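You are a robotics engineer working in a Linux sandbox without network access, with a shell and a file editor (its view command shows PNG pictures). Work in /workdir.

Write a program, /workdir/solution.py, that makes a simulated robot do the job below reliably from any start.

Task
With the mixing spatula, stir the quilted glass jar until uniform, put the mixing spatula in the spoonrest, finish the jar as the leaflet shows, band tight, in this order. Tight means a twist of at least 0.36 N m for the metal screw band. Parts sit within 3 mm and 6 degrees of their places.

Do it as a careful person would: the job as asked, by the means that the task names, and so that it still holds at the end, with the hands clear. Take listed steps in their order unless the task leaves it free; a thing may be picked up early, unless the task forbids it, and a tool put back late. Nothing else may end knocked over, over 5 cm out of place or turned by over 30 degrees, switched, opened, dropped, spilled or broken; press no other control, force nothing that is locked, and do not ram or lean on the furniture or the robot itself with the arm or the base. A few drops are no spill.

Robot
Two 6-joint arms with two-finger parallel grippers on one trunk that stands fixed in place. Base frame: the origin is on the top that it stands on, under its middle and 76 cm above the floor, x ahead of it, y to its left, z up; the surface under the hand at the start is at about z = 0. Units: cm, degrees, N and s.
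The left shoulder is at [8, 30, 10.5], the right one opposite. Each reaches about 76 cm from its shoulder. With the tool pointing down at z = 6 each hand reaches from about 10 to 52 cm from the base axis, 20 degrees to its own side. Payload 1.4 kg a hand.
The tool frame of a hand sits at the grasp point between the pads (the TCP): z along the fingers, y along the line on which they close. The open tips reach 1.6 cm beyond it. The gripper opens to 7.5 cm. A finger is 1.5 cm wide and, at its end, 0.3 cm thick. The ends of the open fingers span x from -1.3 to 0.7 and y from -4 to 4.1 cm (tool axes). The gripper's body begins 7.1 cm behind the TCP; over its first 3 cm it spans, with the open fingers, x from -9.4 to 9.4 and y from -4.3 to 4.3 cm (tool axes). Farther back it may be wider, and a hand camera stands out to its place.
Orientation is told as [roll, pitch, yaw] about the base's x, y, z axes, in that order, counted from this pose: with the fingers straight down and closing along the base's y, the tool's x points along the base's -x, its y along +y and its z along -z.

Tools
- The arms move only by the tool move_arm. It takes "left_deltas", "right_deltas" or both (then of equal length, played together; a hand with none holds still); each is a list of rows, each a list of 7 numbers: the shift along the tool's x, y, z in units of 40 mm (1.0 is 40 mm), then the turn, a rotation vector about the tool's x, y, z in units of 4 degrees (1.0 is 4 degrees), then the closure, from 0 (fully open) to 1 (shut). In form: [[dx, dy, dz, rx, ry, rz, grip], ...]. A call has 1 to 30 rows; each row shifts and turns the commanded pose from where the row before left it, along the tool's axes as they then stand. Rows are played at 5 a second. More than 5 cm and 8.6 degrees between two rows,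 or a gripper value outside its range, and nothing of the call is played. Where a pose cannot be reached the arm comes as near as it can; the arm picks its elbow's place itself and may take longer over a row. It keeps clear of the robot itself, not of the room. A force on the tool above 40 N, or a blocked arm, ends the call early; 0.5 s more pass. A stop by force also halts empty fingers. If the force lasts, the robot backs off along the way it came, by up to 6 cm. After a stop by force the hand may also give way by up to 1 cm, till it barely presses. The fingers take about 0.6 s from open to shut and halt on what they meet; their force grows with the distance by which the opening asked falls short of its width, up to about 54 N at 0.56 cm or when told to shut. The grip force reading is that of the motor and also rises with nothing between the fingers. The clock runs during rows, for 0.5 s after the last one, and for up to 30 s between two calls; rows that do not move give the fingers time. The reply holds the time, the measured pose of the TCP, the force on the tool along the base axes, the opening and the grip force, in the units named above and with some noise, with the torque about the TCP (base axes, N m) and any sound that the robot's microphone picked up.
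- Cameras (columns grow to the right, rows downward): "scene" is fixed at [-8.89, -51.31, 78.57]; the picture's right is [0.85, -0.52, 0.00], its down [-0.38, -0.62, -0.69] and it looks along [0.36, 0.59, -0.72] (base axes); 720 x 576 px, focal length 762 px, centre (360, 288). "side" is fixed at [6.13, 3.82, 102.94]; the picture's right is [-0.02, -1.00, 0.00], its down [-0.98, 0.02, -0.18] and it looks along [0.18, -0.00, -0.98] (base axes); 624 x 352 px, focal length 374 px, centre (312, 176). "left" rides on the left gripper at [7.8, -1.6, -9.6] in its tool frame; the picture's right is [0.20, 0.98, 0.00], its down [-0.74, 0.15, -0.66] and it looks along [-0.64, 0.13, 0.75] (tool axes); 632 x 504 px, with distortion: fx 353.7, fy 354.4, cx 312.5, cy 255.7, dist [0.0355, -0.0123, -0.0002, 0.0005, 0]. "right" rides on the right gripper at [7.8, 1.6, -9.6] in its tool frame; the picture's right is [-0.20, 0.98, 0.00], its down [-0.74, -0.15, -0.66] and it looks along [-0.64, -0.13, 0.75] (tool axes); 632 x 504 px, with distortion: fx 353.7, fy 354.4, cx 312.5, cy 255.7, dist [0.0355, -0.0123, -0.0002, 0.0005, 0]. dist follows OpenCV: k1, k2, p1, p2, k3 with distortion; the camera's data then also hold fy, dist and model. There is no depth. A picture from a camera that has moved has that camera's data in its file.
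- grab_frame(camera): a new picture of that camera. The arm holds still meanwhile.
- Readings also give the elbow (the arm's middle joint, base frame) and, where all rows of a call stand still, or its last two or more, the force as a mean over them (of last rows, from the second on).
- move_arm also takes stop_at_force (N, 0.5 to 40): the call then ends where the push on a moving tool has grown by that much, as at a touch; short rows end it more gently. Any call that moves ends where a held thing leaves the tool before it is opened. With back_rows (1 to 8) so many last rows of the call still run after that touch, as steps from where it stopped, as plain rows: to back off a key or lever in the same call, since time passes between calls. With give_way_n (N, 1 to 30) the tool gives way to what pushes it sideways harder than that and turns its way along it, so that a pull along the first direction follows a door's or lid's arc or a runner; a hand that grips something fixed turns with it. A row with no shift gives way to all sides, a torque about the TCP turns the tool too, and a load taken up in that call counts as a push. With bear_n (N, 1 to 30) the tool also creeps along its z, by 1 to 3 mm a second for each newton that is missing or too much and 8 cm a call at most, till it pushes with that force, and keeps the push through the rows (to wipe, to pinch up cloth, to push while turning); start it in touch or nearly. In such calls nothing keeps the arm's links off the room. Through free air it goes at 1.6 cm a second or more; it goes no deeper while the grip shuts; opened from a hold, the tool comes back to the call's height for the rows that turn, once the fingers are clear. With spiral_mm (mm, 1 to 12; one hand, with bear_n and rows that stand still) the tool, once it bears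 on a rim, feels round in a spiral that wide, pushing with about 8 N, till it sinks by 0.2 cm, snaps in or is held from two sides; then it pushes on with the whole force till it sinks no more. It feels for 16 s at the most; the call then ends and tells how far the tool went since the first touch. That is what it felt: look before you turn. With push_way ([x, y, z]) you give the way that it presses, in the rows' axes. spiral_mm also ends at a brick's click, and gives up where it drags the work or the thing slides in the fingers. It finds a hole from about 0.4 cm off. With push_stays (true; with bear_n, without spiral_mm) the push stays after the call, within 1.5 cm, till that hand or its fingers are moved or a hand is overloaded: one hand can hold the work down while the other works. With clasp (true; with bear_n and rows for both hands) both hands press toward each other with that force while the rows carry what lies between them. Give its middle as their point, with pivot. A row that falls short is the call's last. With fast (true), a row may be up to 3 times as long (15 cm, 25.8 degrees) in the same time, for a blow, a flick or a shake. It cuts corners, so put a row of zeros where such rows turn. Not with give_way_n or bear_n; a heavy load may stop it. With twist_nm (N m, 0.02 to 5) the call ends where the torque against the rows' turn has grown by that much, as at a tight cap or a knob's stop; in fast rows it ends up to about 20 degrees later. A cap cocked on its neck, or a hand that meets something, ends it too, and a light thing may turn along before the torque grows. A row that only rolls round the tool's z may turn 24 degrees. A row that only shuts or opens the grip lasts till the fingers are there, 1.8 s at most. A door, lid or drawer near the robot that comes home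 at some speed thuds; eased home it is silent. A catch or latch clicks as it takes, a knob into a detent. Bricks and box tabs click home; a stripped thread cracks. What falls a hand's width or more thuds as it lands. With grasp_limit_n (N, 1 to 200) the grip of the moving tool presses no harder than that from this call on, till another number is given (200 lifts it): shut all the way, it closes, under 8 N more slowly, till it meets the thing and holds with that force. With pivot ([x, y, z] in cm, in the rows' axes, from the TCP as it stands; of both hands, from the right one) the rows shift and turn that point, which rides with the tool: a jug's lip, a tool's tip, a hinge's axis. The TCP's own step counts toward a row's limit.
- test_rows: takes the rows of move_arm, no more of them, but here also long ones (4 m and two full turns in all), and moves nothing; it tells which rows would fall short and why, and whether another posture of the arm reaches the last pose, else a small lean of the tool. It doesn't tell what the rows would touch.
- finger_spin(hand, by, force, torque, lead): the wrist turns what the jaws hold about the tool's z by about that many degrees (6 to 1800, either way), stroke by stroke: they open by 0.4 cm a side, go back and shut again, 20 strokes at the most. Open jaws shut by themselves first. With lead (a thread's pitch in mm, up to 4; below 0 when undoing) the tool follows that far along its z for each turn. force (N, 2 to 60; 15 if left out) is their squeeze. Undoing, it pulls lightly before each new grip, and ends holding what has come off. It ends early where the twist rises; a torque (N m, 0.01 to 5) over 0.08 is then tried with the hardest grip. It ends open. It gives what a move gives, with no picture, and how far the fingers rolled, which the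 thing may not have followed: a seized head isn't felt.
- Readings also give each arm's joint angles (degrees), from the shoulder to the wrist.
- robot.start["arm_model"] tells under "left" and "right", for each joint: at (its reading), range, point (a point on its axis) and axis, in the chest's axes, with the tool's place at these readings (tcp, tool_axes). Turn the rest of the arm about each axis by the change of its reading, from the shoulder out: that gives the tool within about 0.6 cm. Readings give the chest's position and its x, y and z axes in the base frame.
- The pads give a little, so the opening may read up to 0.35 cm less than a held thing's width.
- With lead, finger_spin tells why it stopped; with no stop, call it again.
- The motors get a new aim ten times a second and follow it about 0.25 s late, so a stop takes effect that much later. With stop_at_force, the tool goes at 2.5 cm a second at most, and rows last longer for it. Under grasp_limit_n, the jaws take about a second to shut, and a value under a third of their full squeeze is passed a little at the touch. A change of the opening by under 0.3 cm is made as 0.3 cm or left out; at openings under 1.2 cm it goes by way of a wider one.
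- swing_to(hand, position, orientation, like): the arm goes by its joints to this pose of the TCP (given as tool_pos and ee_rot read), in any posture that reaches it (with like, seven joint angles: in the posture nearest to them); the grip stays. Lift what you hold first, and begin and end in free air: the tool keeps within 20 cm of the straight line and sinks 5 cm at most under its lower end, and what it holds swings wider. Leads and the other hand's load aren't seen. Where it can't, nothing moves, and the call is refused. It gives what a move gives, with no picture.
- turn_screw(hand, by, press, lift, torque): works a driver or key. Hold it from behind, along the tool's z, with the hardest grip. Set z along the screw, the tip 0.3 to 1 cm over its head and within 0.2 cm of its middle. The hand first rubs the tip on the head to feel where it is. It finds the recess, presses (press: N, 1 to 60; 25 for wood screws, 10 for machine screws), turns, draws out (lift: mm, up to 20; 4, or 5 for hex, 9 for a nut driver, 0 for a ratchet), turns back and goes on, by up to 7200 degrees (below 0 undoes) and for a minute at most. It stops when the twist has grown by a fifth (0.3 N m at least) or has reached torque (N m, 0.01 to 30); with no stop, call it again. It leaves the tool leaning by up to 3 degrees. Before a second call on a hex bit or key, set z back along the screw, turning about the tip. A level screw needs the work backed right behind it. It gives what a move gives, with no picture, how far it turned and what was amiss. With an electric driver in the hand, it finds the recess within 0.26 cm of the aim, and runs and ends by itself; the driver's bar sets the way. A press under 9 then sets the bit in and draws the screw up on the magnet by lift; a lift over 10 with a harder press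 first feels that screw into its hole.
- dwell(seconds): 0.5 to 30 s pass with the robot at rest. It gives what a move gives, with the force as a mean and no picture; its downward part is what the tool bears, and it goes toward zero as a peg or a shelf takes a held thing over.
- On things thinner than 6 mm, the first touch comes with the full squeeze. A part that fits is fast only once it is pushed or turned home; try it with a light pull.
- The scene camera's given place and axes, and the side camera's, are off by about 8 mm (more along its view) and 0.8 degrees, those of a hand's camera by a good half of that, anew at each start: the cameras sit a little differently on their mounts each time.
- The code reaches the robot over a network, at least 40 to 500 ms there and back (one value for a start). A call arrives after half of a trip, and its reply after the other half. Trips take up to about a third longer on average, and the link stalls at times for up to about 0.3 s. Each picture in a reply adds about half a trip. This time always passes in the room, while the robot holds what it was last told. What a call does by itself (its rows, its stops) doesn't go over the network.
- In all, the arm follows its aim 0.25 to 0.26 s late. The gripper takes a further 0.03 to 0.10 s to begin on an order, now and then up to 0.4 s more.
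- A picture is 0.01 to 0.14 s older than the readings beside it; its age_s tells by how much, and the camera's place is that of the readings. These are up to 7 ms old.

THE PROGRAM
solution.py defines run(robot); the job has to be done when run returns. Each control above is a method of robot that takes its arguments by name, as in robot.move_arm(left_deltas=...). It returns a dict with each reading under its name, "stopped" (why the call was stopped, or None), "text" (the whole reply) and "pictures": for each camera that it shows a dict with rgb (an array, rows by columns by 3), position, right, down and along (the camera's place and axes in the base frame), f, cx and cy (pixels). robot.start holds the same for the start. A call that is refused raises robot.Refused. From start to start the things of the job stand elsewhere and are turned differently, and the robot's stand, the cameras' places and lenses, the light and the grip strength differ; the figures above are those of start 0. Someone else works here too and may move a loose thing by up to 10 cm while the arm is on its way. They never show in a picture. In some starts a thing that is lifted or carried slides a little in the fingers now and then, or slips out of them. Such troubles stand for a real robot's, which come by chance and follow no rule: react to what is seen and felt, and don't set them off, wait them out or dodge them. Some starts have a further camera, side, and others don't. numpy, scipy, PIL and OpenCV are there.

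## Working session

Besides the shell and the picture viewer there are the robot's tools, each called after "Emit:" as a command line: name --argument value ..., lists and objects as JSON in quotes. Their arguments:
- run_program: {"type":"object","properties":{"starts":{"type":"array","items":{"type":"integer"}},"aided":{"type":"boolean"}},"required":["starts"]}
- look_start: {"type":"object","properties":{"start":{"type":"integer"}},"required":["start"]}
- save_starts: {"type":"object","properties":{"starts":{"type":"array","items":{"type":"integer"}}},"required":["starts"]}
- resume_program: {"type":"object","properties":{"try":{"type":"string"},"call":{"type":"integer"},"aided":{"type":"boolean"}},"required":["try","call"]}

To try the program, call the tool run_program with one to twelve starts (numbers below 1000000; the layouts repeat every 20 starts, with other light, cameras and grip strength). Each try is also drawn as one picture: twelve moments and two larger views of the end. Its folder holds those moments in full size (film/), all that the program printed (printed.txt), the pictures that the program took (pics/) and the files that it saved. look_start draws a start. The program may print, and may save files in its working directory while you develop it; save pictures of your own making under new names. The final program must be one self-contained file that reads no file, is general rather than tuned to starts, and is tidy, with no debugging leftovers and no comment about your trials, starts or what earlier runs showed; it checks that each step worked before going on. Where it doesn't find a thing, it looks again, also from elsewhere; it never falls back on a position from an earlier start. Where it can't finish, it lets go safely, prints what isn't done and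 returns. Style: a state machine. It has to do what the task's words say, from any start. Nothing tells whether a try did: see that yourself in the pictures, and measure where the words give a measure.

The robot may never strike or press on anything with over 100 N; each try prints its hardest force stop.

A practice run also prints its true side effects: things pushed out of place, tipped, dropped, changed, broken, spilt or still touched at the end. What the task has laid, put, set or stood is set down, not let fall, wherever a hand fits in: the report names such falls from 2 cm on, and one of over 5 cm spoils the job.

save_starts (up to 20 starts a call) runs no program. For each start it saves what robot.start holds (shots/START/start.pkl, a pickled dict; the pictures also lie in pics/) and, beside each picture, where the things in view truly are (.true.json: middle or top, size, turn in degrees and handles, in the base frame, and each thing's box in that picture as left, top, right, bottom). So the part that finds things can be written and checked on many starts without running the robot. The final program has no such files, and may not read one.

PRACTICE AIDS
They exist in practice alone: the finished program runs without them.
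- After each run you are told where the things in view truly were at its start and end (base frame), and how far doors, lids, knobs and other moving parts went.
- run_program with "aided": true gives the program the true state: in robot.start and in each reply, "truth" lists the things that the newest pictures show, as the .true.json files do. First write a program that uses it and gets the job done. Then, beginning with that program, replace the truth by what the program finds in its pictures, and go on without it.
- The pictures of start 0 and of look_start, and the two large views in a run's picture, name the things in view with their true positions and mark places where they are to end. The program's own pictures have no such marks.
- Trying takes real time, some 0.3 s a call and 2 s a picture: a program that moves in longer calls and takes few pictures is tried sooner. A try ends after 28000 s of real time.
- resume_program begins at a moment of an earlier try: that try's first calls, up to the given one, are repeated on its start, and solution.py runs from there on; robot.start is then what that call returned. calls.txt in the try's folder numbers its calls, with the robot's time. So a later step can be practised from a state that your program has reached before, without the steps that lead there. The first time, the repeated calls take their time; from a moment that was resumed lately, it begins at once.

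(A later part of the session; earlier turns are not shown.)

```bash
cd /workdir && cat src/g_take.py src/h_stir.py
```

```text
# ---------------------------------------------------------------- taking and letting go

def over(arm, tool, height):
    """The pose that high over another, or as high as the arm can hold it."""
    while height > 2 and arm.margin(shifted(tool, height * Z)) < 2:
        height -= 1
    return shifted(tool, height * Z)


def pick_up(bench, thing, grasps):
    """Grip a thing after two closer looks at it, and lift it."""
    arm = bench.arm_for(thing)
    bench.place(thing)
    grasp = bench.best_grasp(arm, thing, grasps)
    entry = pose(thing.entry * X) @ grasp
    beside = SLEEVE if thing in (Scoop, Vial) else ()
    arm.preset(thing.room)
    arm.travel(arm.posture(over(arm, bench.places[thing] @ entry, 7)))
    place = bench.measure(thing, [arm.look()], 0.45, beside)
    arm.move(shifted(place @ entry, 2 * Z), speed=6, still=1)
    place = bench.measure(thing, [arm.look()], 0.2, beside)
    short = arm.land(place @ entry, 1.7)
    require(short < 0.8, f"the fingers did not get down beside the {thing.name}")
    if thing.entry:
        arm.move(place @ grasp, speed=3, still=1)
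    arm.shut(thing.squeeze)
    require(abs(arm.opening - thing.width) < 0.3, f"the fingers missed the {thing.name}")
    hold = inverse(arm.pose) @ place
    off_centre = (hold @ grasp)[1, 3]
    arm.held, arm.hold, bench.origins[thing] = thing, shifted(hold, -off_centre * Y), place
    arm.askew = False
    del bench.places[thing]
    arm.move(over(arm, arm.target, 4), speed=4)


def take(bench, thing):
    """Have a thing in the hand; one that has turned in the fingers is set down and taken anew."""
    arm = bench.arm_for(thing)
    if arm.held and arm.askew:
        put_back(bench, arm)
    if not arm.held:
        pick_up(bench, thing, [thing.grasp])


def let_go(arm, width, lift):
    """Ease the push and the squeeze, so that nothing springs; then open and rise."""
    arm.press(0, arm.push_point)
    if arm.closure == 1 and arm.opening > 0.3:
        arm.shut(1)
    arm.open(width)
    arm.shift(lift * Z, speed=4, still=1)


def set_down(bench, arm, place):
    """Lower what a hand holds onto a place, let go, and see that it lies there."""
    thing, tool = arm.held, place @ inverse(arm.hold)
    arm.land(shifted(tool, -0.3 * Z), 2)
    bench.places[thing] = place
    let_go(arm, thing.room, 3)
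    return bench.measure(thing, [arm.look()])


def put_back(bench, arm):
    """Set what a hand holds down where it was taken."""
    place = bench.origins[arm.held]
    arm.travel(arm.posture(over(arm, place @ inverse(arm.hold), 5)))
    set_down(bench, arm, place)


def back_away(arm):
    """Get a hand out of whatever it was doing; what it carries, it keeps."""
    arm.anchor()
    if arm.held:
        way = Z
    else:
        way = -arm.pose[:3, 2]
        if arm.closure == 1 and arm.opening > 0.3:
            arm.open(arm.opening + 1.2)
    length = 4
    while length and arm.chain.margin(arm.joints_for(shifted(arm.target, length * way), arm.goal)) < 0:
        length -= 1
    arm.shift(length * way, speed=4)


def hook(arm, top, radius, tilt, twist=0.0):
    """Put a held ring over a rim: come down tilted, catch the rim with its low side, level it.

    top is the rim's pose, with the low side at its -x; twist is the ring's turn against it.
    """
    def tool(angle, slack, depth):
        ring = top @ pose((-radius - slack, 0, -depth), turn(-angle * Y)) @ level(radius * X, twist)
        return ring @ inverse(arm.hold)

    slack, depth = tilt / 22, tilt / 25
    arm.move(tool(tilt, slack, -1.5), speed=6)
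    arm.move(tool(tilt, slack, depth), speed=3)
    arm.move(tool(tilt, -0.4, depth), tool(tilt / 2, -0.4, depth), tool(0, -0.3, depth),
             tool(0, 0, depth + 0.1), speed=1.2, still=1)
    arm.dip(0.8, arm.hold[:3, 3])
    return top[2, 3] - (arm.pose @ arm.hold)[2, 3]


# ---------------------------------------------------------------- stirring

SWIRLS = (4, -4, 4, -4)              # the turns of one round
ROUNDS = (3, 5)                      # at least and at most
SWEEP = (1.9, 2.7)                   # how far the blade swings edgewise and flat on


def take_spatula(bench, thing):
    """Take the spatula by its handle; where that lies too near the robot, move it out first."""
    def handy(place):
        tool = place @ pose(-0.7 * X) @ Spatula.grasp
        return (arm.margin(tool, shifted(tool, 4 * Z)) > 3 and bench.room_for(arm, Spatula, tool)[0] > 1
                and arm.may_go(shifted(tool, 4 * Z), tool))

    def bare(place):
        line = apply(place, np.linspace(-Spatula.tip, Spatula.tip, 12))
        gaps = [other.distance(frame, line).min() for other, frame in bench.places.items()
                if other is not Spatula]
        return min(*gaps, *Spatula.distance(place, bench.clutter)) > 2

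    arm = bench.right
    if not arm.held and not handy(bench.place(Spatula)):
        lying = bench.places[Spatula]
        spots = [level((x, y, lying[2, 3]), yaw)
                 for x in range(23, 34, 2) for y in range(-24, 0, 2) for yaw in range(-20, 21, 10)]
        spots.sort(key=lambda spot: apart(spot, lying) + gap(spot, lying)[1] / 8)
        spot = next((spot for spot in spots if bare(spot) and handy(spot)), None)
        require(spot is not None, "there is no room to take the spatula by its handle")
        pick_up(bench, Spatula, Spatula.middle_grasps)
        bench.origins[Spatula] = spot
        put_back(bench, arm)
    take(bench, Spatula)


def side_views(bench):
    """Two pictures of the jar from the side, by the left hand."""
    arm, jar = bench.left, bench.place(Jar)
    yaws = arm.bearing_of(jar) + np.array([27, -33])
    postures = [arm.posture(pose(jar[:3, 3] + 13 * Z - 12 * direction(yaw), hand_turn(yaw, 33)))
                for yaw in yaws]
    views = []
    for posture in sorted(postures, key=lambda posture: np.abs(posture - arm.goal).max()):
        arm.travel(posture)
        views.append(arm.look())
    bench.measure_jar(views)
    return views


def upright_spatula(bench, height):
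    """The hand's pose that holds the spatula on the jar's axis, its tip at a height."""
    arm, jar = bench.right, bench.places[Jar]
    rotation = turn((arm.bearing_of(jar) - 120) * Z) @ turn(90 * Y)
    return pose(jar[:3, 3] + height * Z, rotation) @ pose(-Spatula.tip) @ inverse(arm.hold)


def side_grip(centre, yaw, back=0.0):
    """The left hand's pose on the jar's neck or band, from the side."""
    return pose(centre - back * direction(yaw), hand_turn(yaw, 68)) @ pose(-0.8 * Z)


def side_yaw(bench):
    """The heading of the left hand in that grip; it leaves room for the right one."""
    return bench.right.bearing_of(bench.place(Jar)) - 83


def hold_neck(bench):
    """Take the jar by its neck in the left hand, and press it on the table."""
    arm, yaw = bench.left, side_yaw(bench)
    neck = bench.places[Jar][:3, 3] + 9.3 * Z
    arm.move(side_grip(neck + Z, yaw, 7), side_grip(neck, yaw, 3))
    arm.move(side_grip(neck, yaw), speed=3)
    arm.shut()
    require(abs(arm.opening - Jar.neck) < 0.25, "the left hand missed the jar's neck")
    arm.press(8, 0.8 * Z)


def tint(view, yaw):
    """How brown the top of the contents is, on the near side of the jar in the left hand."""
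    outward = np.array([-direction(yaw + angle) for angle in range(-50, 50)])
    points = apply(view.tool, 0.8 * Z) + 2.75 * outward - np.arange(2.2, 4.8, 0.05)[:, None, None] * Z
    red, _, blue = sample(view.rgb, view.project(points)).mean((0, 1))
    return np.log(red / blue)


def swirl(arm, turns):
    """Run the blade out to the jar's wall, round it and back; the wrist stays as it is."""
    angles = np.linspace(0, 2 * np.pi * abs(turns), 7 * abs(turns) + 1)
    ramp = np.minimum(1, np.minimum(angles, angles[::-1]) / 3)
    path = ramp[:, None] * SWEEP * np.c_[np.cos(angles), np.sign(turns) * np.sin(angles)]
    path = path @ (arm.target @ arm.hold)[:3, 1:3].T
    levers = np.radians(arm.levers(arm.goal, apply(arm.hold, Spatula.tip)))[:3]
    arm.play(arm.goal + np.c_[path @ np.linalg.inv(levers), 0 * path])


def blended(tints):
    """Whether the stirring is done: another round has changed nothing."""
    rounds = len(tints) - 1
    return rounds >= ROUNDS[1] or (rounds >= ROUNDS[0] and tints[-2] - tints[-1] < 0.02)


def stir(bench, thing):
    """Hold the jar and stir in rounds, both ways, looking at it and at the blade after each."""
    left, right = bench.arms
    yaw = side_yaw(bench)
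    right.travel(bench.overhand(upright_spatula(bench, 12)))
    bench.measure_held(right, side_views(bench), (0.4, 0.3, 0.5, 0, 4, 2))
    hold_neck(bench)
    right.move(upright_spatula(bench, 11), speed=5, still=1)
    while True:
        view = left.look()
        bench.blends[bench.rounds:] = [tint(view, yaw)]
        if blended(bench.blends):
            break
        bench.measure_held(right, [view], (0.25, 0.05, 0.1, 0, 4, 0))
        right.move(upright_spatula(bench, 11), upright_spatula(bench, 1.35), speed=6)
        for turns in SWIRLS:
            swirl(right, turns)
        bench.rounds += 1
        right.move(upright_spatula(bench, 11), speed=6, still=1)
    left.press(0, left.push_point)
    left.open()
    left.shift(-5 * direction(yaw))


def lay_spatula(bench, thing):
    """Lay the spatula along the middle of the spoonrest."""
    arm = bench.right
    bench.park(bench.left)
    bench.place(Spoonrest)
    floor = pose(0.65 * Z)
    grasp = bench.best_grasp(arm, Spoonrest, [floor @ inverse(arm.hold)])
    arm.travel(arm.posture(over(arm, bench.places[Spoonrest] @ grasp, 6)))
    view = arm.look()
    rest = bench.measure(Spoonrest, [view])
    bench.measure_held(arm, [view], (0.3, 0.1, 0.2, 0, 2, 1))
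    lying = inverse(rest) @ set_down(bench, arm, rest @ floor)
    ends = apply(lying, [Spatula.tip, -Spatula.tip])
    require((np.abs(ends[:, :2]) < (10.2, 2.6)).all(), "the spatula is not inside the spoonrest")
```

```bash
cd /workdir && cat src/i_close.py src/j_dress.py src/k_machine.py
```

```text
# ---------------------------------------------------------------- lid and band

TIGHT = 0.55                         # the 0.36 asked for, and what the readings may be off by
STROKE = 63                          # the hands meet if the left one turns much farther


def come_to_jar(bench, yaw, aside, spread):
    """Carry the left hand's load beside the jar, and measure both from there."""
    arm, jar = bench.left, bench.place(Jar)
    arm.travel(arm.posture(level(jar[:3, 3] + 13 * Z + aside, yaw) @ arm.held.grasp))
    views = [arm.look()]
    bench.measure_held(arm, views, spread)
    return bench.measure_jar(views)


def lay_lid(bench, thing):
    """Lay the lid on the jar's rim."""
    arm = bench.left
    bench.park(bench.right)
    yaw = arm.bearing_of(bench.place(Jar)) + 45
    jar = come_to_jar(bench, yaw, 7 * direction(yaw + 65), (0.3, 0.1, 0.2, 2, 4, 0))
    place = level(jar[:3, 3] + Lid.seat * Z, yaw)
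    arm.move(shifted(place, 2.5 * Z) @ inverse(arm.hold), speed=6)
    arm.land(shifted(place, 0.5 * Z) @ inverse(arm.hold), 1.2, arm.hold[:3, 3])
    bench.places[Lid] = place
    let_go(arm, FULL_OPENING, 2)
    lid = bench.measure(Lid, [arm.look()])
    require(apart(lid, place) < 1.2, "the lid is not on the jar")
    bench.crown, bench.table = Lid, lid[2, 3] - Lid.seat
    bench.places[Jar], bench.axis = bench.foot(lid), bench.foot(jar)[:3, 3]


def nudge_lid(bench, offset):
    """Push a lid that overhangs the neck back, with the side of the shut fingers."""
    def tool(radius, height):
        return tips_at(bench.axis + radius * unit(offset) + height * Z, rotation)

    arm, outside = bench.left, np.linalg.norm(offset) + 4.6
    bearing = arm.bearing_of(pose(bench.axis))
    rotation = hand_turn(bearing + (heading(offset) - bearing) % 180 - 90)
    arm.preset(0)
    arm.travel(arm.posture(tool(outside, 12.4)))
    arm.move(tool(outside, 9.5), tool(3.6, 9.5), tool(4.6, 9.5), tool(4.6, 12.4), speed=3)


def lid_offset(bench, rotation):
    """Hover over the lid with open fingers, and see how far it lies off the jar's axis."""
    arm, jar = bench.left, bench.place(Jar)
    arm.preset()
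    arm.travel(arm.posture(tips_at(jar[:3, 3] + 12.4 * Z, rotation)))
    bench.measure_jar([arm.look()])
    if apart(bench.places[Jar], pose(bench.axis)) > 1.6:
        bench.axis = bench.places[Jar][:3, 3]
    return bench.places[Jar][:3, 3] - bench.axis


def centre_lid(bench, thing):
    """Bring the lid flush with the neck: the fingers close up to both, from two sides."""
    arm, leeway = bench.left, 0.28 + 0.07 * bench.tries
    if arm.held:
        put_back(bench, arm)
    for angle in (45, -45):
        rotation = hand_turn(arm.bearing_of(bench.place(Jar)) + angle)
        offset = lid_offset(bench, rotation)
        if abs(offset @ rotation[:, 1]) > 0.35:
            nudge_lid(bench, offset)
            offset = lid_offset(bench, rotation)
        short = arm.land(tips_at(bench.axis + offset / 2 + (Lid.seat - 1.15) * Z, rotation), 1.9)
        require(short < 0.55, "the fingers did not get down beside the lid")
        arm.open(Lid.width + 0.2)
        let_go(arm, FULL_OPENING, 3)
        require(abs(lid_offset(bench, rotation) @ rotation[:, 1]) < leeway, "the lid has slid aside")


def start_band(bench, thing):
    """Put the band over the lid and press it onto the start of its thread."""
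    arm = bench.left
    bench.park(bench.right)
    yaw, side = arm.bearing_of(bench.place(Jar)) + 85, (0, 180, -85)[bench.tries % 3]
    come_to_jar(bench, yaw, 7 * direction(yaw + 55), (0.3, 0.1, 0.2, 2, 3, 0))
    rim = level(bench.places[Jar][:3, 3] + Lid.seat * Z, yaw + side)
    require(hook(arm, rim, 3.45, 19, -side) > 0.28, "the band did not go over the lid")
    arm.press(12, arm.hold[:3, 3])
    bench.crown, bench.proud = Band, 0.6
    let_go(arm, FULL_OPENING, 3)


def hold_jar(bench, yaw):
    """Take the jar's body in the right hand, which points along yaw."""
    def tool(back, up=0.0):
        place = bench.places[Jar][:3, 3] + (5.4 + up) * Z - (1.3 + back) * direction(yaw)
        return pose(place, hand_turn(yaw - 180, -48))

    arm = bench.right
    arm.preset()
    arm.travel(bench.overhand(tool(6, 7)))
    bench.measure_jar([arm.look()])
    arm.move(tool(4), speed=8)
    arm.move(tool(0), speed=4)
    arm.shut()
    require(abs(arm.opening - Jar.width) < 0.35, "the right hand missed the jar")


def twist_band(bench, band, yaw):
    """One stroke on the band, in shorter steps as it gets tight; gives its middle as felt."""
    def felt():
        across = left.pose[:3, 1] * (1, 1, 0)
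        return band + across * (across @ (apply(left.pose, 0.8 * Z) - band))

    left, right = bench.arms
    left.move(side_grip(band, yaw, 3))
    left.move(side_grip(band, yaw), speed=3)
    left.shut()
    require(abs(left.opening - Band.width) < 0.2, "the left hand missed the band")
    band, angle = felt(), 0
    if bench.proud > 0.5:
        left.press(4, 0.8 * Z)
    while angle < STROKE and bench.twist < TIGHT:
        angle = min(STROKE, angle + (13 if bench.twist < 0.2 else 4))
        left.move(side_grip(band, yaw - angle), speed=4, still=2)
        bench.twist = max(bench.twist, (left.torque[2] - right.torque[2]) / 2)
    bench.proud = max(0, bench.proud - Band.pitch * angle / 360)
    if left.push:
        left.press(0, 0.8 * Z)
    band = felt()
    left.open()
    left.move(side_grip(band, yaw - angle), side_grip(band, yaw - angle, 3), speed=4)
    return band


def tighten_band(bench, thing):
    """Hold the jar with one hand and turn the band with the other till it is tight."""
    left, right = bench.arms
    jar, yaw = bench.place(Jar), side_yaw(bench)
    left.preset()
    left.travel(left.posture(tips_at(jar[:3, 3] + 13 * Z, hand_turn(left.bearing_of(jar) + 45))))
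    bench.measure_jar([left.look()])
    band = bench.places[Jar][:3, 3] + (Band.seat + 1.1) * Z
    left.travel(left.posture(side_grip(band + 6 * Z, yaw, 6)))
    hold_jar(bench, yaw + 146)
    for _ in range(14):
        if bench.twist < TIGHT:
            band = twist_band(bench, band, yaw)
    left.shift(4 * Z - 3 * left.pose[:3, 2], speed=8)
    right.open()
    right.shift(-6 * direction(yaw + 146), speed=4)
    require(bench.twist >= TIGHT, "the band does not get tight")
    require(bench.proud < 0.25, "the band binds before it is down")

# ---------------------------------------------------------------- the label

PINCH = -0.8                         # a label peels more easily from one side of its middle
CREASE = TIP + 0.3 * Z               # where it bends, in the tool's frame


def label_grip(frame, tip, pitch, roll=0.0, width=0.0):
    """The pose of a hand that closes on a label's faces, its lower fingertip at tip."""
    rotation = turn(roll * X) @ turn(pitch * Y) @ hand_turn(5, 90) @ turn(90 * Z)
    return frame @ tips_at(tip, rotation) @ pose(Y * width / 2)


def measure_label(arm, view, pinched):
    """See how the label stands in the hand: peeling creases it in front of the fingertips."""
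    bent = [view.tool @ pinched @ pose(0, turn(-bend * Y)) @ pose(0.8 * X) for bend in range(-10, 66, 15)]
    fits = [fit_edges(Label.front, guess, [view], (0.2, 0.1, 0.12, 4, 7, 0)) for guess in bent]
    label, share = max(fits, key=lambda fit: fit[1])
    arm.held, arm.hold = Label if share > 0.62 else None, inverse(view.tool) @ label
    require(arm.held, "the label is not in the hand")


def hold_board(bench):
    """Press the board down with the right hand's fingertips, inside the collar."""
    arm = bench.right
    tool = tips_at(bench.places[Collar][:3, 3] + (0, 1.4, 2.2), hand_turn(100, 38))
    arm.preset(0)
    arm.travel(arm.posture(shifted(tool, (0, -3, 4))))
    arm.move(tool, speed=5)
    arm.dip(2.7)
    arm.press(27)


def peel(bench, label):
    """Lift the pinched edge and rock it till the glue lets go; tells whether it did."""
    arm = bench.left
    for height, roll in ((1.1, -12), (1.4, 6), (1.7, -16), (1.7, 8), (1.9, -24)):
        arm.move(label_grip(label, (height / 3 - 1.2, PINCH, height), 50, roll), speed=2, still=1)
        bench.rig.feel()
        if arm.force[2] > -2.5:
            return True
    return False


def take_label(bench, thing):
    """Pinch the label's free edge and peel it off its block."""
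    left, right = bench.arms
    if left.held is Label:
        return
    bench.place(Collar)
    label = bench.places[Label] = pose(bench.place(Label)[:3, 3], bench.place(Board)[:3, :3])
    left.preset(3)
    left.travel(left.posture(label_grip(label, (-4, 0, 2.5), 50, width=3), SIDEWAYS))
    hold_board(bench)
    label = bench.measure(Label, [left.look()])
    under = [(-3.2, 1), (-3.2, -1.05), (-1.55, -1.05), (-1.2, 0.25)]
    left.move(*[label_grip(label, (x, PINCH, z), 50, width=3) for x, z in under], speed=3, still=1)
    left.one_sided((2.5, 2, 1.5, 1, 0.5, 0, 0, 0), -1)
    aside = apply(inverse(label) @ left.pose, TIP)[1]
    if not peel(bench, label):
        left.move(label_grip(label, (-1.2, PINCH, 0.4), 50), speed=2)
        left.open(1.5)
        left.move(label_grip(label, (-3.5, PINCH, -0.5), 50, width=1.5), speed=3)
        raise StepFailed("the label does not come off its block")
    left.move(label_grip(label, (-1, PINCH, 3), 50), label_grip(label, (-1, PINCH, 9), 42))
    right.press(0)
    right.shift(4 * Z)
    bench.origins[Label] = label
    bench.crease = inverse(left.pose) @ pose(apply(left.pose, CREASE), label[:3, :3]) @ pose(-aside * Y)
    measure_label(left, left.look(), bench.crease)


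def stick_label(bench, thing):
    """Set the label's far edge on the lid, lay the rest down and press it on."""
    def hovering(height):
        label = bench.places[Jar][:3, 3] + (2.35, 0, Label.seat + height)
        return pose(label, turn(slope * Y)) @ pose(-2.4 * X) @ inverse(arm.hold)

    arm = bench.left
    bench.watch()
    bench.measure_jar([bench.right.look()])
    slope = np.clip(np.degrees(np.arcsin(arm.hold[2, 0])), 2, 10)
    arm.travel(arm.posture(hovering(1.8), arm.goal), still=2)
    for height in (0.9, 0.6):
        _, (own, other) = bench.both_views()
        measure_label(arm, own, bench.crease)
        label, share = fit_edges(Label.front, arm.pose @ arm.hold, [other], (0.2, 0.1, 0.1, 2, 2, 0))
        if share > Label.least:
            arm.hold = inverse(arm.pose) @ label
        arm.move(hovering(height), speed=2)
        arm.settle(hovering(height), arm.hold[:3, 3])
    top = level(bench.places[Jar][:3, 3] + Label.seat * Z)
    arm.dip(apply(arm.pose, CREASE)[2] - top[2, 3] - 0.1)
    x, y, _ = apply(inverse(top) @ arm.pose, CREASE)
    arm.held = None
    arm.move(label_grip(top, (x, y, 0.1), 85), speed=3, still=1)
    arm.dip(0.3)
    arm.press(9)
    arm.one_sided((0.4, 0.8, 0.8, 1.2, 1.6, 1.6, 1.6), 1)
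    let_go(arm, 1.6, 1.5)


def smooth_label(bench, thing):
    """Dab the label down, and see that it lies in the middle of the lid."""
    arm, jar = bench.left, bench.place(Jar)
    top = level(jar[:3, 3] + Label.seat * Z)
    arm.preset(0)
    for x in (-1.7, 0.7):
        arm.move(label_grip(top, (x, 0, 1.2), 75), label_grip(top, (x, 0, 0.3), 75), speed=4)
        arm.dip(0.6)
        arm.press(6)
        let_go(arm, 0, 1.5)
    bench.park(arm)
    view = bench.right.look()
    band = bench.measure_jar([view])
    bench.places[Label] = shifted(band, (Label.seat - Band.seat) * Z)
    require(apart(bench.measure(Label, [view], 0.2), band) < 0.35, "the label is off the middle")


# ---------------------------------------------------------------- collar, scoop and vial

def fit_collar(bench, thing):
    """Put the collar over the band, its ears to the left and the right."""
    arm = bench.left
    bench.watch()
    band = come_to_jar(bench, 0, -4.5 * Y, (0.3, 0.3, 0.2, 4, 1, 5))
    depth = hook(arm, level(band[:3, 3] + Band.size[2] * Z, 90), 3.7, 12, -90)
    require(depth > 0.45, "the collar did not go over the band")
    bench.crown, bench.places[Jar] = Collar, level(bench.places[Jar][:3, 3])
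    let_go(arm, Collar.room, 2.5)


def seat_collar(bench, thing):
    """Press the collar home with the open fingers."""
    arm, jar = bench.left, bench.place(Jar)
    tool = tips_at(jar[:3, 3] + (Collar.seat + 1.8) * Z, hand_turn(-80, 13))
    arm.preset(6.6)
    arm.travel(arm.posture(shifted(tool, 1.5 * Z)))
    collar = bench.measure_jar([arm.look()])
    arm.move(tips_at(collar[:3, 3] + 1.8 * Z, tool[:3, :3]), speed=4)
    arm.dip(0.6)
    arm.press(22)
    let_go(arm, 6.6, 2.5)
    collar = bench.measure_jar([arm.look()])
    require(abs(yaw_of(collar)) < 6, "the collar is askew")


def stand_in_ear(bench, thing):
    """Stand the scoop or the vial in its ear of the collar, watched by both cameras."""
    def aim():
        collar, views = bench.both_views()
        arm.hold = first_hold
        bench.measure_held(arm, views, (0.2, 0.2, 0.15, 2, 4, 0), STEM + thing.edges[:1])
        return collar @ pose(ear)

    arm, ear = bench.left, np.array([0, thing.ear, Collar.size[2]])
    first_hold = arm.hold
    bench.watch()
    hole = shifted(bench.place(Jar), Collar.seat * Z) @ pose(ear)
    arm.travel(arm.posture(shifted(hole @ inverse(arm.hold), 1.2 * Z)), still=2)
    for _ in range(3):
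        hole = aim()
        if apart(hole, arm.pose @ arm.hold) < 0.09 and tilt_of(arm.pose @ arm.hold) < 3:
            break
        tool = shifted(hole @ inverse(arm.hold), 0.5 * Z)
        arm.move(tool, speed=2)
        arm.settle(tool, arm.hold[:3, 3])
    arm.dip((arm.pose @ arm.hold)[2, 3] - hole[2, 3] + 0.7, arm.hold[:3, 3])
    require((arm.pose @ arm.hold)[2, 3] < hole[2, 3] - 0.35, f"the {thing.name} missed its hole")
    arm.move(shifted(hole @ inverse(arm.hold), -thing.stem * Z), speed=2, still=1)
    let_go(arm, thing.room, 4.5)
    view = arm.look()
    bench.places[thing] = seat = bench.measure_jar([view]) @ pose(ear - thing.stem * Z)
    require(gap(bench.measure(thing, [view], 0.2), seat)[0] < 0.6, f"the {thing.name} is not home")


# ---------------------------------------------------------------- the state machine

TRIES = 4

# state: (step, its thing, the state to go to if it fails); if it works, the next one follows.
STATES = {
    "survey the table": (lambda bench, thing: bench.survey(), None, "survey the table"),
    "take the spatula": (take_spatula, Spatula, "take the spatula"),
    "stir": (stir, Spatula, "take the spatula"),
    "lay the spatula in the spoonrest": (lay_spatula, Spatula, "take the spatula"),
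    "take the lid": (take, Lid, "take the lid"),
    "lay the lid on": (lay_lid, Lid, "take the lid"),
    "centre the lid": (centre_lid, Lid, "centre the lid"),
    "take the band": (take, Band, "take the band"),
    "start the band": (start_band, Band, "centre the lid"),
    "tighten the band": (tighten_band, Band, "tighten the band"),
    "take the label": (take_label, Label, "take the label"),
    "stick the label on": (stick_label, Label, "take the label"),
    "smooth the label": (smooth_label, Label, "smooth the label"),
    "take the collar": (take, Collar, "take the collar"),
    "fit the collar": (fit_collar, Collar, "take the collar"),
    "seat the collar": (seat_collar, Collar, "seat the collar"),
    "take the scoop": (take, Scoop, "take the scoop"),
    "stand the scoop in its ear": (stand_in_ear, Scoop, "take the scoop"),
    "take the vial": (take, Vial, "take the vial"),
    "stand the vial in its ear": (stand_in_ear, Vial, "take the vial"),
}
ORDER = [*STATES, "done"]


def attempt(action, *arguments):
    """Whether an action worked; if not, say why."""
    try:
        action(*arguments)
    except StepFailed as failure:
        print(f"  {failure}")
        return False
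    return True


def work(bench, state):
    """Run the states from one on; gives the state at which it ends."""
    failures = dict.fromkeys(STATES, 0)
    while state != "done":
        step, thing, fallback = STATES[state]
        bench.tries = failures[state]
        if attempt(step, bench, thing):
            state = ORDER[ORDER.index(state) + 1]
            continue
        for arm in bench.arms:
            attempt(back_away, arm)
        failures[state] += 1
        if failures[state] == TRIES:
            break
        state = fallback
    return state


def finish(bench, state):
    for arm in bench.arms:
        if arm.held:
            attempt(put_back, bench, arm)
        attempt(bench.park, arm)
    if state == "done":
        print("The jar is finished.")
    else:
        print("Not done:", "; ".join(ORDER[ORDER.index(state):-1]))


def run(robot):
    bench = Bench(robot)
    finish(bench, work(bench, ORDER[0]))
```

```bash
cd /workdir && cat src/e_things.py src/f_bench.py
```

```text
# ---------------------------------------------------------------- the things

def mirrored(corners, z):
    """Outline of a flat shape that is alike on both sides of its x axis."""
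    half = [(x, y, z) for x, y in corners]
    return Outline(half + [(x, -y, z) for x, y, _ in half[::-1]] + half[:1])


class Thing:
    """A thing's shape, in its own frame, how it shows on a plan and how it is held."""

    size = (0, 0, 0)
    heights = (0.0,)     # what it may be found standing on
    yaws = (0,)          # the turns to look for it in
    top = 0.0            # the height at which it shows best
    least = 0.5          # the least share of its edges that a picture of it shows
    seat = 0.0           # the height of its place on the jar
    rim = 0.0            # the radius of the ring that it shows there
    grasp = np.eye(4)    # the pose of the hand that holds it
    entry = 0.0          # how far ahead of that the hand comes down
    turns = (0,)         # the turns that leave it as it is
    room = FULL_OPENING  # the opening that the hand comes with
    width = 0.0          # the opening that it is held with
    squeeze = FULL_SQUEEZE

    @classmethod
    def corners(cls):
        return np.array(list(itertools.product((-0.5, 0.5), (-0.5, 0.5), (0, 1)))) * cls.size

    @classmethod
    def distance(cls, frame, points):
        """About how far points are from the thing when it stands at frame."""
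        local, half = apply(inverse(frame), points), np.array(cls.size[:2]) / 2
        beside = np.maximum(np.abs(local[:, :2]) - half + half.min(), 0)
        beside = np.maximum(np.linalg.norm(beside, axis=1) - half.min(), 0)
        return np.hypot(beside, np.maximum(local[:, 2] - cls.size[2], 0))


class Jar(Thing):
    name, size, top, least, rim = "jar", (6.6, 6.6, 10.1), 10.1, 0.45, 3.15
    width, neck = 6.12, 6.53
    edges = [Circle(3.13, 10.05, arc=(80, 180), tube=0.13), Circle(3.0, 10.12, arc=(100, 180)),
             Circle(3.13, 10.05, arc=(0, 70), tube=-0.13),
             Circle(3.0, 0.4, arc=(0, 60)), Flanks((3.0, 0.6), (3.2, 7))]

    @staticmethod
    def looks(plan, yaw):
        return plan.ring(3.15) / 0.35


class Lid(Thing):
    name, size, heights, seat = "lid", (6.7, 6.7, 0), (2.2, 0.3, 1.2), 10.3
    grasp, turns = tips_at((0, 0, -0.5), hand_turn(0)), range(-180, 180, 10)
    width, squeeze, rim = 6.62, 20, 3.3
    edges = [Circle(3.35, -0.05, arc=(60, 180)), Circle(2.64, -0.05)]

    @staticmethod
    def looks(plan, yaw):
        dark = around(plan.light, 4.5, 5.5) - around(plan.light, 0, 2)
        return plan.ring(3.3) / 0.5 * degree(dark, 0.5) * degree(around(plan.warm, 0, 3) + 0.3, 0.2)


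class Band(Thing):
    name, size, heights, top, seat = "band", (7.3, 7.3, 1.6), (0.0, 0.9), 1.2, 8.9
    grasp, turns = tips_at((0, 0, 0.5), hand_turn(0)), range(-180, 180, 10)
    entry, width, pitch, rim, least = 3.0, 7.2, 0.635, 3.3, 0.45
    edges = [Circle(2.83, 1.6, arc=(0, 120)), Circle(3.37, 1.44, arc=(80, 180), tube=0.14),
             Circle(3.56, 0.19, arc=(0, 85), tube=0.12), Flanks((3.52, 0.5), (3.52, 1.3))]

    @staticmethod
    def looks(plan, yaw):
        hollow = around(plan.light, 0, 1.8) - around(plan.light, 2.4, 3.6)
        return (plan.ring(3.3) / 0.5 * degree(hollow, 0.15)
                * degree(0.08 - around(plan.green, 3, 4), 0.05))


class Label(Thing):
    name, size, heights, seat, least = "label", (4.8, 4.8, 0), (3.9,), 10.3, 0.55
    edges = [Circle(radius, 0) for radius in (2.4, 2.15, 2.05)]
    front = [Outline([radius * direction(angle) for angle in range(-100, 101, 10)])
             for radius in (2.4, 2.15, 2.05)]

    @staticmethod
    def looks(plan, yaw):
        pale = around(plan.light, 0, 2) - around(plan.light, 2.7, 3.3)
        return plan.ring(2.4) / 0.5 * degree(pale, 0.5)


class Collar(Thing):
    name, size, heights, top, seat = "collar", (8.1, 11.6, 1.5), (0.9, 0.0), 1.5, 9.3
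    grasp, turns = tips_at((0, 4.95, 0.65), hand_turn(-90, 22)), (0, 180)
    room, width, squeeze = 2.9, 1.82, 40
    yaws, ear, least, rim = range(-90, 90, 10), 4.8, 0.42, 3.9
    edges = [Circle(3.0, 1.5), Circle(3.9, 1.5, arc=(100, 180)), Circle(4.03, 0.05, arc=(0, 70)),
             Circle(0.57, 1.5, -ear), Circle(0.97, 1.5, -ear),
             Circle(0.57, 1.5, ear), Circle(0.97, 1.5, ear)]

    @staticmethod
    def looks(plan, yaw):
        green = degree(plan.green, 0.15)
        ears = patch(green, yaw, (-1, 1), (4.2, 5.7)) + patch(green, yaw, (-1, 1), (-5.7, -4.2))
        return around(green, 3, 4) * degree(plan.ring(3.9), 0.4) * (0.5 + ears / 2)


class Scoop(Thing):
    name, size, heights, top = "scoop", (1.8, 1.8, 7.2), (0.9,), 6.0
    grasp, room, width, squeeze = tips_at((0, 0, 4.8), hand_turn(0, 28)), 3.4, 1.69, 25
    ear, stem = -Collar.ear, 4.15
    edges = [Flanks((0.39, 2.6), (0.39, 3.8)), Flanks((0.88, 4.6), (0.88, 6.9)),
             Circle(0.88, 4.5, arc=(0, 80)), Circle(0.88, 7.2, arc=(100, 180))]

    @staticmethod
    def looks(plan, yaw):
        return (around(plan.warm, 0, 0.9) - around(plan.warm, 1.6, 2.6)) / 0.3


class Vial(Thing):
    name, size, heights, top = "vial", (1.4, 1.4, 5.4), (0.9,), 4.5
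    grasp, room, width, squeeze = tips_at((0, 0, 4.1), hand_turn(0, 28)), 3.2, 1.31, 25
    ear, stem, least = Collar.ear, 3.6, 0.48
    edges = [Flanks((0.37, 2.6), (0.37, 3.2)), Flanks((0.68, 3.7), (0.68, 5.3)),
             Circle(0.68, 3.6, arc=(0, 80)), Circle(0.64, 5.4, arc=(100, 180))]

    @staticmethod
    def looks(plan, yaw):
        return (around(plan.purple, 0, 0.7) - around(plan.purple, 1.6, 2.6)) / 0.2


class Spatula(Thing):
    name, size, heights, yaws = "spatula", (17.5, 2.1, 0.3), (0.3,), range(-180, 180, 5)
    grasp, room, width = tips_at((-3, 0, -0.1), hand_turn(0, 27)), 3.2, 1.05
    middle_grasps = [tips_at((0, 0, -0.3), hand_turn(yaw)) for yaw in (0, 180)]
    edges = [mirrored([(-8.75, 0.68), (3, 0.45), (4.5, 1.03), (8.3, 1.03), (8.75, 0.6)], 0)]
    tip = 8.75 * X

    @staticmethod
    def looks(plan, yaw):
        def contrast(xs, half):
            beside = [patch(plan.yellow, yaw, xs, (y - 0.4, y + 0.4)) for y in (-1 - half, 1 + half)]
            return degree(patch(plan.yellow, yaw, xs, (-half, half)) - np.maximum(*beside), 0.25)

        parts = [contrast((-8.5, -3), 0.5), contrast((-3, 3), 0.4), contrast((4.5, 8.5), 1.0)]
        return np.min(parts, 0) + np.mean(parts, 0)


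class Spoonrest(Thing):
    name, size, top, yaws, turns = "spoonrest", (21, 7, 1), 1.0, range(0, 180, 6), (0, 180)
    edges = [mirrored([(-10.5, 1.5), (-9.9, 2.9), (-8.5, 3.5), (8.5, 3.5), (9.9, 2.9), (10.5, 1.5)], 1)]

    @staticmethod
    def looks(plan, yaw):
        return patch(degree(-plan.warm, 0.45), yaw, (-10.5, 10.5), (-3.5, 3.5))


class Board(Thing):
    name, size, top, yaws = "board", (11, 28, 0.9), 0.9, range(-48, 49, 4)
    edges = [mirrored([(-5.5, 14), (5.5, 14)], 0.9)]

    @staticmethod
    def looks(plan, yaw):
        wood = degree(plan.yellow, 0.15) + degree(-plan.light - 0.5, 0.3)
        return patch(np.minimum(wood, 1), yaw, (-5.5, 5.5), (-14, 14))


class Mast(Thing):
    """The foot of the robot's own mast, at the origin."""

    name, size = "mast", (10, 10, 7)


THINGS = (Jar, Lid, Band, Label, Collar, Scoop, Vial, Spatula, Spoonrest, Board)
SLEEVE = [Flanks((1.1, 0.2), (1.1, 2.4)), Circle(1.1, 2.5), Circle(0.53, 2.5, arc=(0, 110))]
STEM = [Flanks((0.38, 0.15), (0.38, 3.2)), Circle(0.36, 0.03, arc=(0, 80))]


# ---------------------------------------------------------------- the bench

# Postures in which a hand's camera sees the table from many sides.
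LOOKOUTS = {
    "left": [(0, -10, 95, 75, 90, -30), (-5, -30, 110, 75, 90, -90), (25, -25, 110, 80, 115, -95),
             (40, 0, 110, 80, 135, -80), (40, -5, 95, 80, 115, -100), (80, -25, 125, 75, 140, -95),
             (35, -20, 105, 82, 90, 0), (-5, -10, 115, 75, 45, 50), (0, -25, 120, 80, 45, 80),
             (5, -20, 100, 75, 65, 60), (10, 10, 85, 80, 65, 90), (25, -15, 120, 30, 70, 100),
             (45, -5, 90, 80, 75, 85), (40, -15, 95, 75, 95, 95)],
    "right": [(0, -10, 95, 75, 90, -30), (-5, -30, 110, 75, 90, -90), (50, -10, 115, 55, 125, -100),
              (55, 10, 75, 80, 105, -100), (75, -5, 105, 75, 135, -95), (60, -15, 105, 80, 120, -75),
              (35, -20, 105, 82, 90, 0), (40, 0, 90, 80, 65, 80), (15, 15, 90, 80, 40, 65),
              (20, 0, 110, 70, 45, 90), (-5, -15, 115, 70, 40, 85), (10, -20, 125, 35, 40, 75),
              (25, -25, 120, 65, 50, 85), (5, -30, 110, 80, 60, 70)]}


class Bench:
    """The robot and what it knows of the things before it."""

    def __init__(self, robot):
        self.rig = Rig(robot)
        self.left, self.right = self.arms = self.rig.left, self.rig.right
        self.places = {Mast: pose()}         # where each thing was last seen
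        self.origins = {}                    # where each thing was picked up
        self.clutter = np.zeros((0, 3))      # where other things stand
        self.table = 0.0                     # the table's height under the jar
        self.crown = Jar                     # the part by which the jar is best measured
        self.rounds, self.blends = 0, []     # rounds of stirring, and the look after each
        self.axis = None                     # where the jar stood before the lid hid its rim
        self.proud, self.twist = 0.0, 0.0    # how high the band stands over its seat, and how tight
        self.crease = None                   # the pose of the label's crease in the hand
        self.tries = 0                       # how often the present step has failed

    def arm_for(self, thing):
        return self.right if thing in (Spatula, Spoonrest) else self.left

    def park(self, *arms):
        for arm in arms:
            if np.abs(arm.goal - PARKED).max() > 3:
                arm.travel(PARKED, still=0)

    def look_round(self, arm, postures):
        views = []
        arm.preset()
        for posture in postures:
            arm.swing(posture, still=2)
            views.append(arm.look())
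        arm.swing(PARKED)
        return views

    def survey(self):
        """Calibrate both arms on the scene and find what stands in it."""
        self.park(*self.arms)
        views_of = {arm: self.look_round(arm, LOOKOUTS[arm.side]) for arm in self.arms}
        calibrate(self.arms, views_of)
        require(min(arm.support for arm in self.arms) > 150, "the pictures do not fit together")
        survey = Survey(views_of[self.left] + views_of[self.right])
        self.clutter = survey.covered()
        for thing in THINGS:
            frame = survey.find(thing)
            if frame is not None:
                self.places[thing] = frame
        for thing, frame in self.places.items():
            self.clutter = self.clutter[thing.distance(frame, self.clutter) > 2.5]
        self.table = self.place(Jar)[2, 3]

    def place(self, thing):
        """Where a thing is; if that is not known, the free hands look for it from all sides."""
        arms = sorted(self.arms, key=lambda arm: arm is not self.arm_for(thing))
        views = []
        for arm, first in itertools.product(arms, (0, 1)):
            if thing not in self.places and not arm.held:
                self.park(*self.arms)
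                views += self.look_round(arm, LOOKOUTS[arm.side][first::2])
                frame = Survey(views).find(self.crown if thing is Jar else thing, thing is Jar)
                if frame is not None:
                    self.places[thing] = self.foot(frame) if thing is Jar else frame
        require(thing in self.places, f"the {thing.name} is nowhere to be seen")
        return self.places[thing]

    def foot(self, crown):
        """The pose of the jar under its crown."""
        return shifted(crown, (self.table - crown[2, 3]) * Z)

    def measure(self, thing, views, doubt=0.35, beside=(), height_doubt=0.25):
        """Find a thing anew near where it was; if it is not there, it counts as lost."""
        spread = (doubt, doubt, height_doubt, 0, 0, 4 * (len(thing.yaws) > 1))
        frame, share = locate([*thing.edges, *beside], self.places.pop(thing), views, spread)
        require(share > thing.least, f"the {thing.name} is no longer where it was")
        self.places[thing] = frame
        return frame

    def measure_jar(self, views):
        """Measure the jar by its crown, and give the crown's pose."""
        self.places[self.crown] = shifted(self.places.pop(Jar), (self.crown.seat + self.proud) * Z)
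        frame = self.measure(self.crown, views, height_doubt=0.15 + 0.1 * (self.crown is Jar))
        self.places[Jar] = self.foot(frame)
        return frame

    @staticmethod
    def measure_held(arm, views, spread, edges=None):
        """See how a thing lies in the hand."""
        frame, share = fit_edges(edges or arm.held.edges, arm.pose @ arm.hold, views, spread)
        if share > arm.held.least:
            arm.hold = inverse(arm.pose) @ frame
        shift, angle = gap(arm.hold @ arm.held.grasp, pose())
        arm.askew = share <= arm.held.least or shift > 1.2 or angle > 9
        require(not arm.askew, f"the {arm.held.name} does not lie in the hand as it should")

    def room_for(self, arm, thing, tool):
        """How near a hand that takes a thing comes to the known things, and to the others."""
        hand = apply(tool, arm.outline(thing.room))
        known = min(other.distance(place, hand).min()
                    for other, place in self.places.items() if other not in (thing, Board, Spoonrest))
        low = hand[hand[:, 2] < HEADROOM, None, :2]
        return known, np.linalg.norm(low - self.clutter[:, :2], axis=2).min(initial=np.inf)

    def best_grasp(self, arm, thing, grasps):
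        """Of some grasps and a thing's equal turns, choose those that leave the hand most room."""
        def merit(choice):
            tool = choice[0] @ choice[1]
            known, unknown = self.room_for(arm, thing, tool)
            joints = arm.margin(tool, shifted(tool, 3 * Z))
            if joints < 1:
                return -np.inf
            camera = apart(tool @ arm.mount, pose(arm.base))
            askew = abs(wrap(heading(-tool[:3, 0]) - arm.bearing_of(tool)))
            return (2 * min(known, 2) + min(unknown, 3) + min(joints, 10) / 5
                    + min(camera, 15) / 2 - askew / 150)

        frames = [self.places[thing] @ level(0, angle) for angle in thing.turns]
        for frame, grasp in sorted(itertools.product(frames, grasps), key=merit, reverse=True):
            if merit((frame, grasp)) > -np.inf and arm.may_go(shifted(frame @ grasp, 3 * Z), frame @ grasp):
                self.places[thing] = frame
                return grasp
        raise StepFailed(f"the {arm.side} hand cannot get at the {thing.name}")

    def overhand(self, tool):
        """The right arm's posture for a pose with its camera on top."""
        seed = np.array([self.right.bearing_of(self.places[Jar]) - 26, 26, 72, 79, 25, 93])
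        return self.right.posture(tool, seed)

    def watch(self):
        """Bring the right hand's camera to where it overlooks the top of the jar."""
        arm, jar = self.right, self.place(Jar)
        rotation = hand_turn(arm.bearing_of(jar) - 137, -70)
        sight = arm.mount[:3, 3] + 28.5 * arm.mount[:3, :3] @ unit((0, -0.38, 1))
        tool = pose(jar[:3, 3] + 11.5 * Z - rotation @ sight, rotation)
        if gap(arm.target, tool)[0] > 2:
            arm.travel(self.overhand(tool))
            arm.open()

    def both_views(self):
        """The crown's pose for the left hand, and both hands' pictures, made to agree on it."""
        own, other = self.left.look(), self.right.look()
        seen = self.measure_jar([other])
        crown = self.measure_jar([own])
        error = crown[:3, 3] - seen[:3, 3]
        other.camera, other.tool = shifted(other.camera, error), shifted(other.tool, error)
        return crown, [own, other]
```

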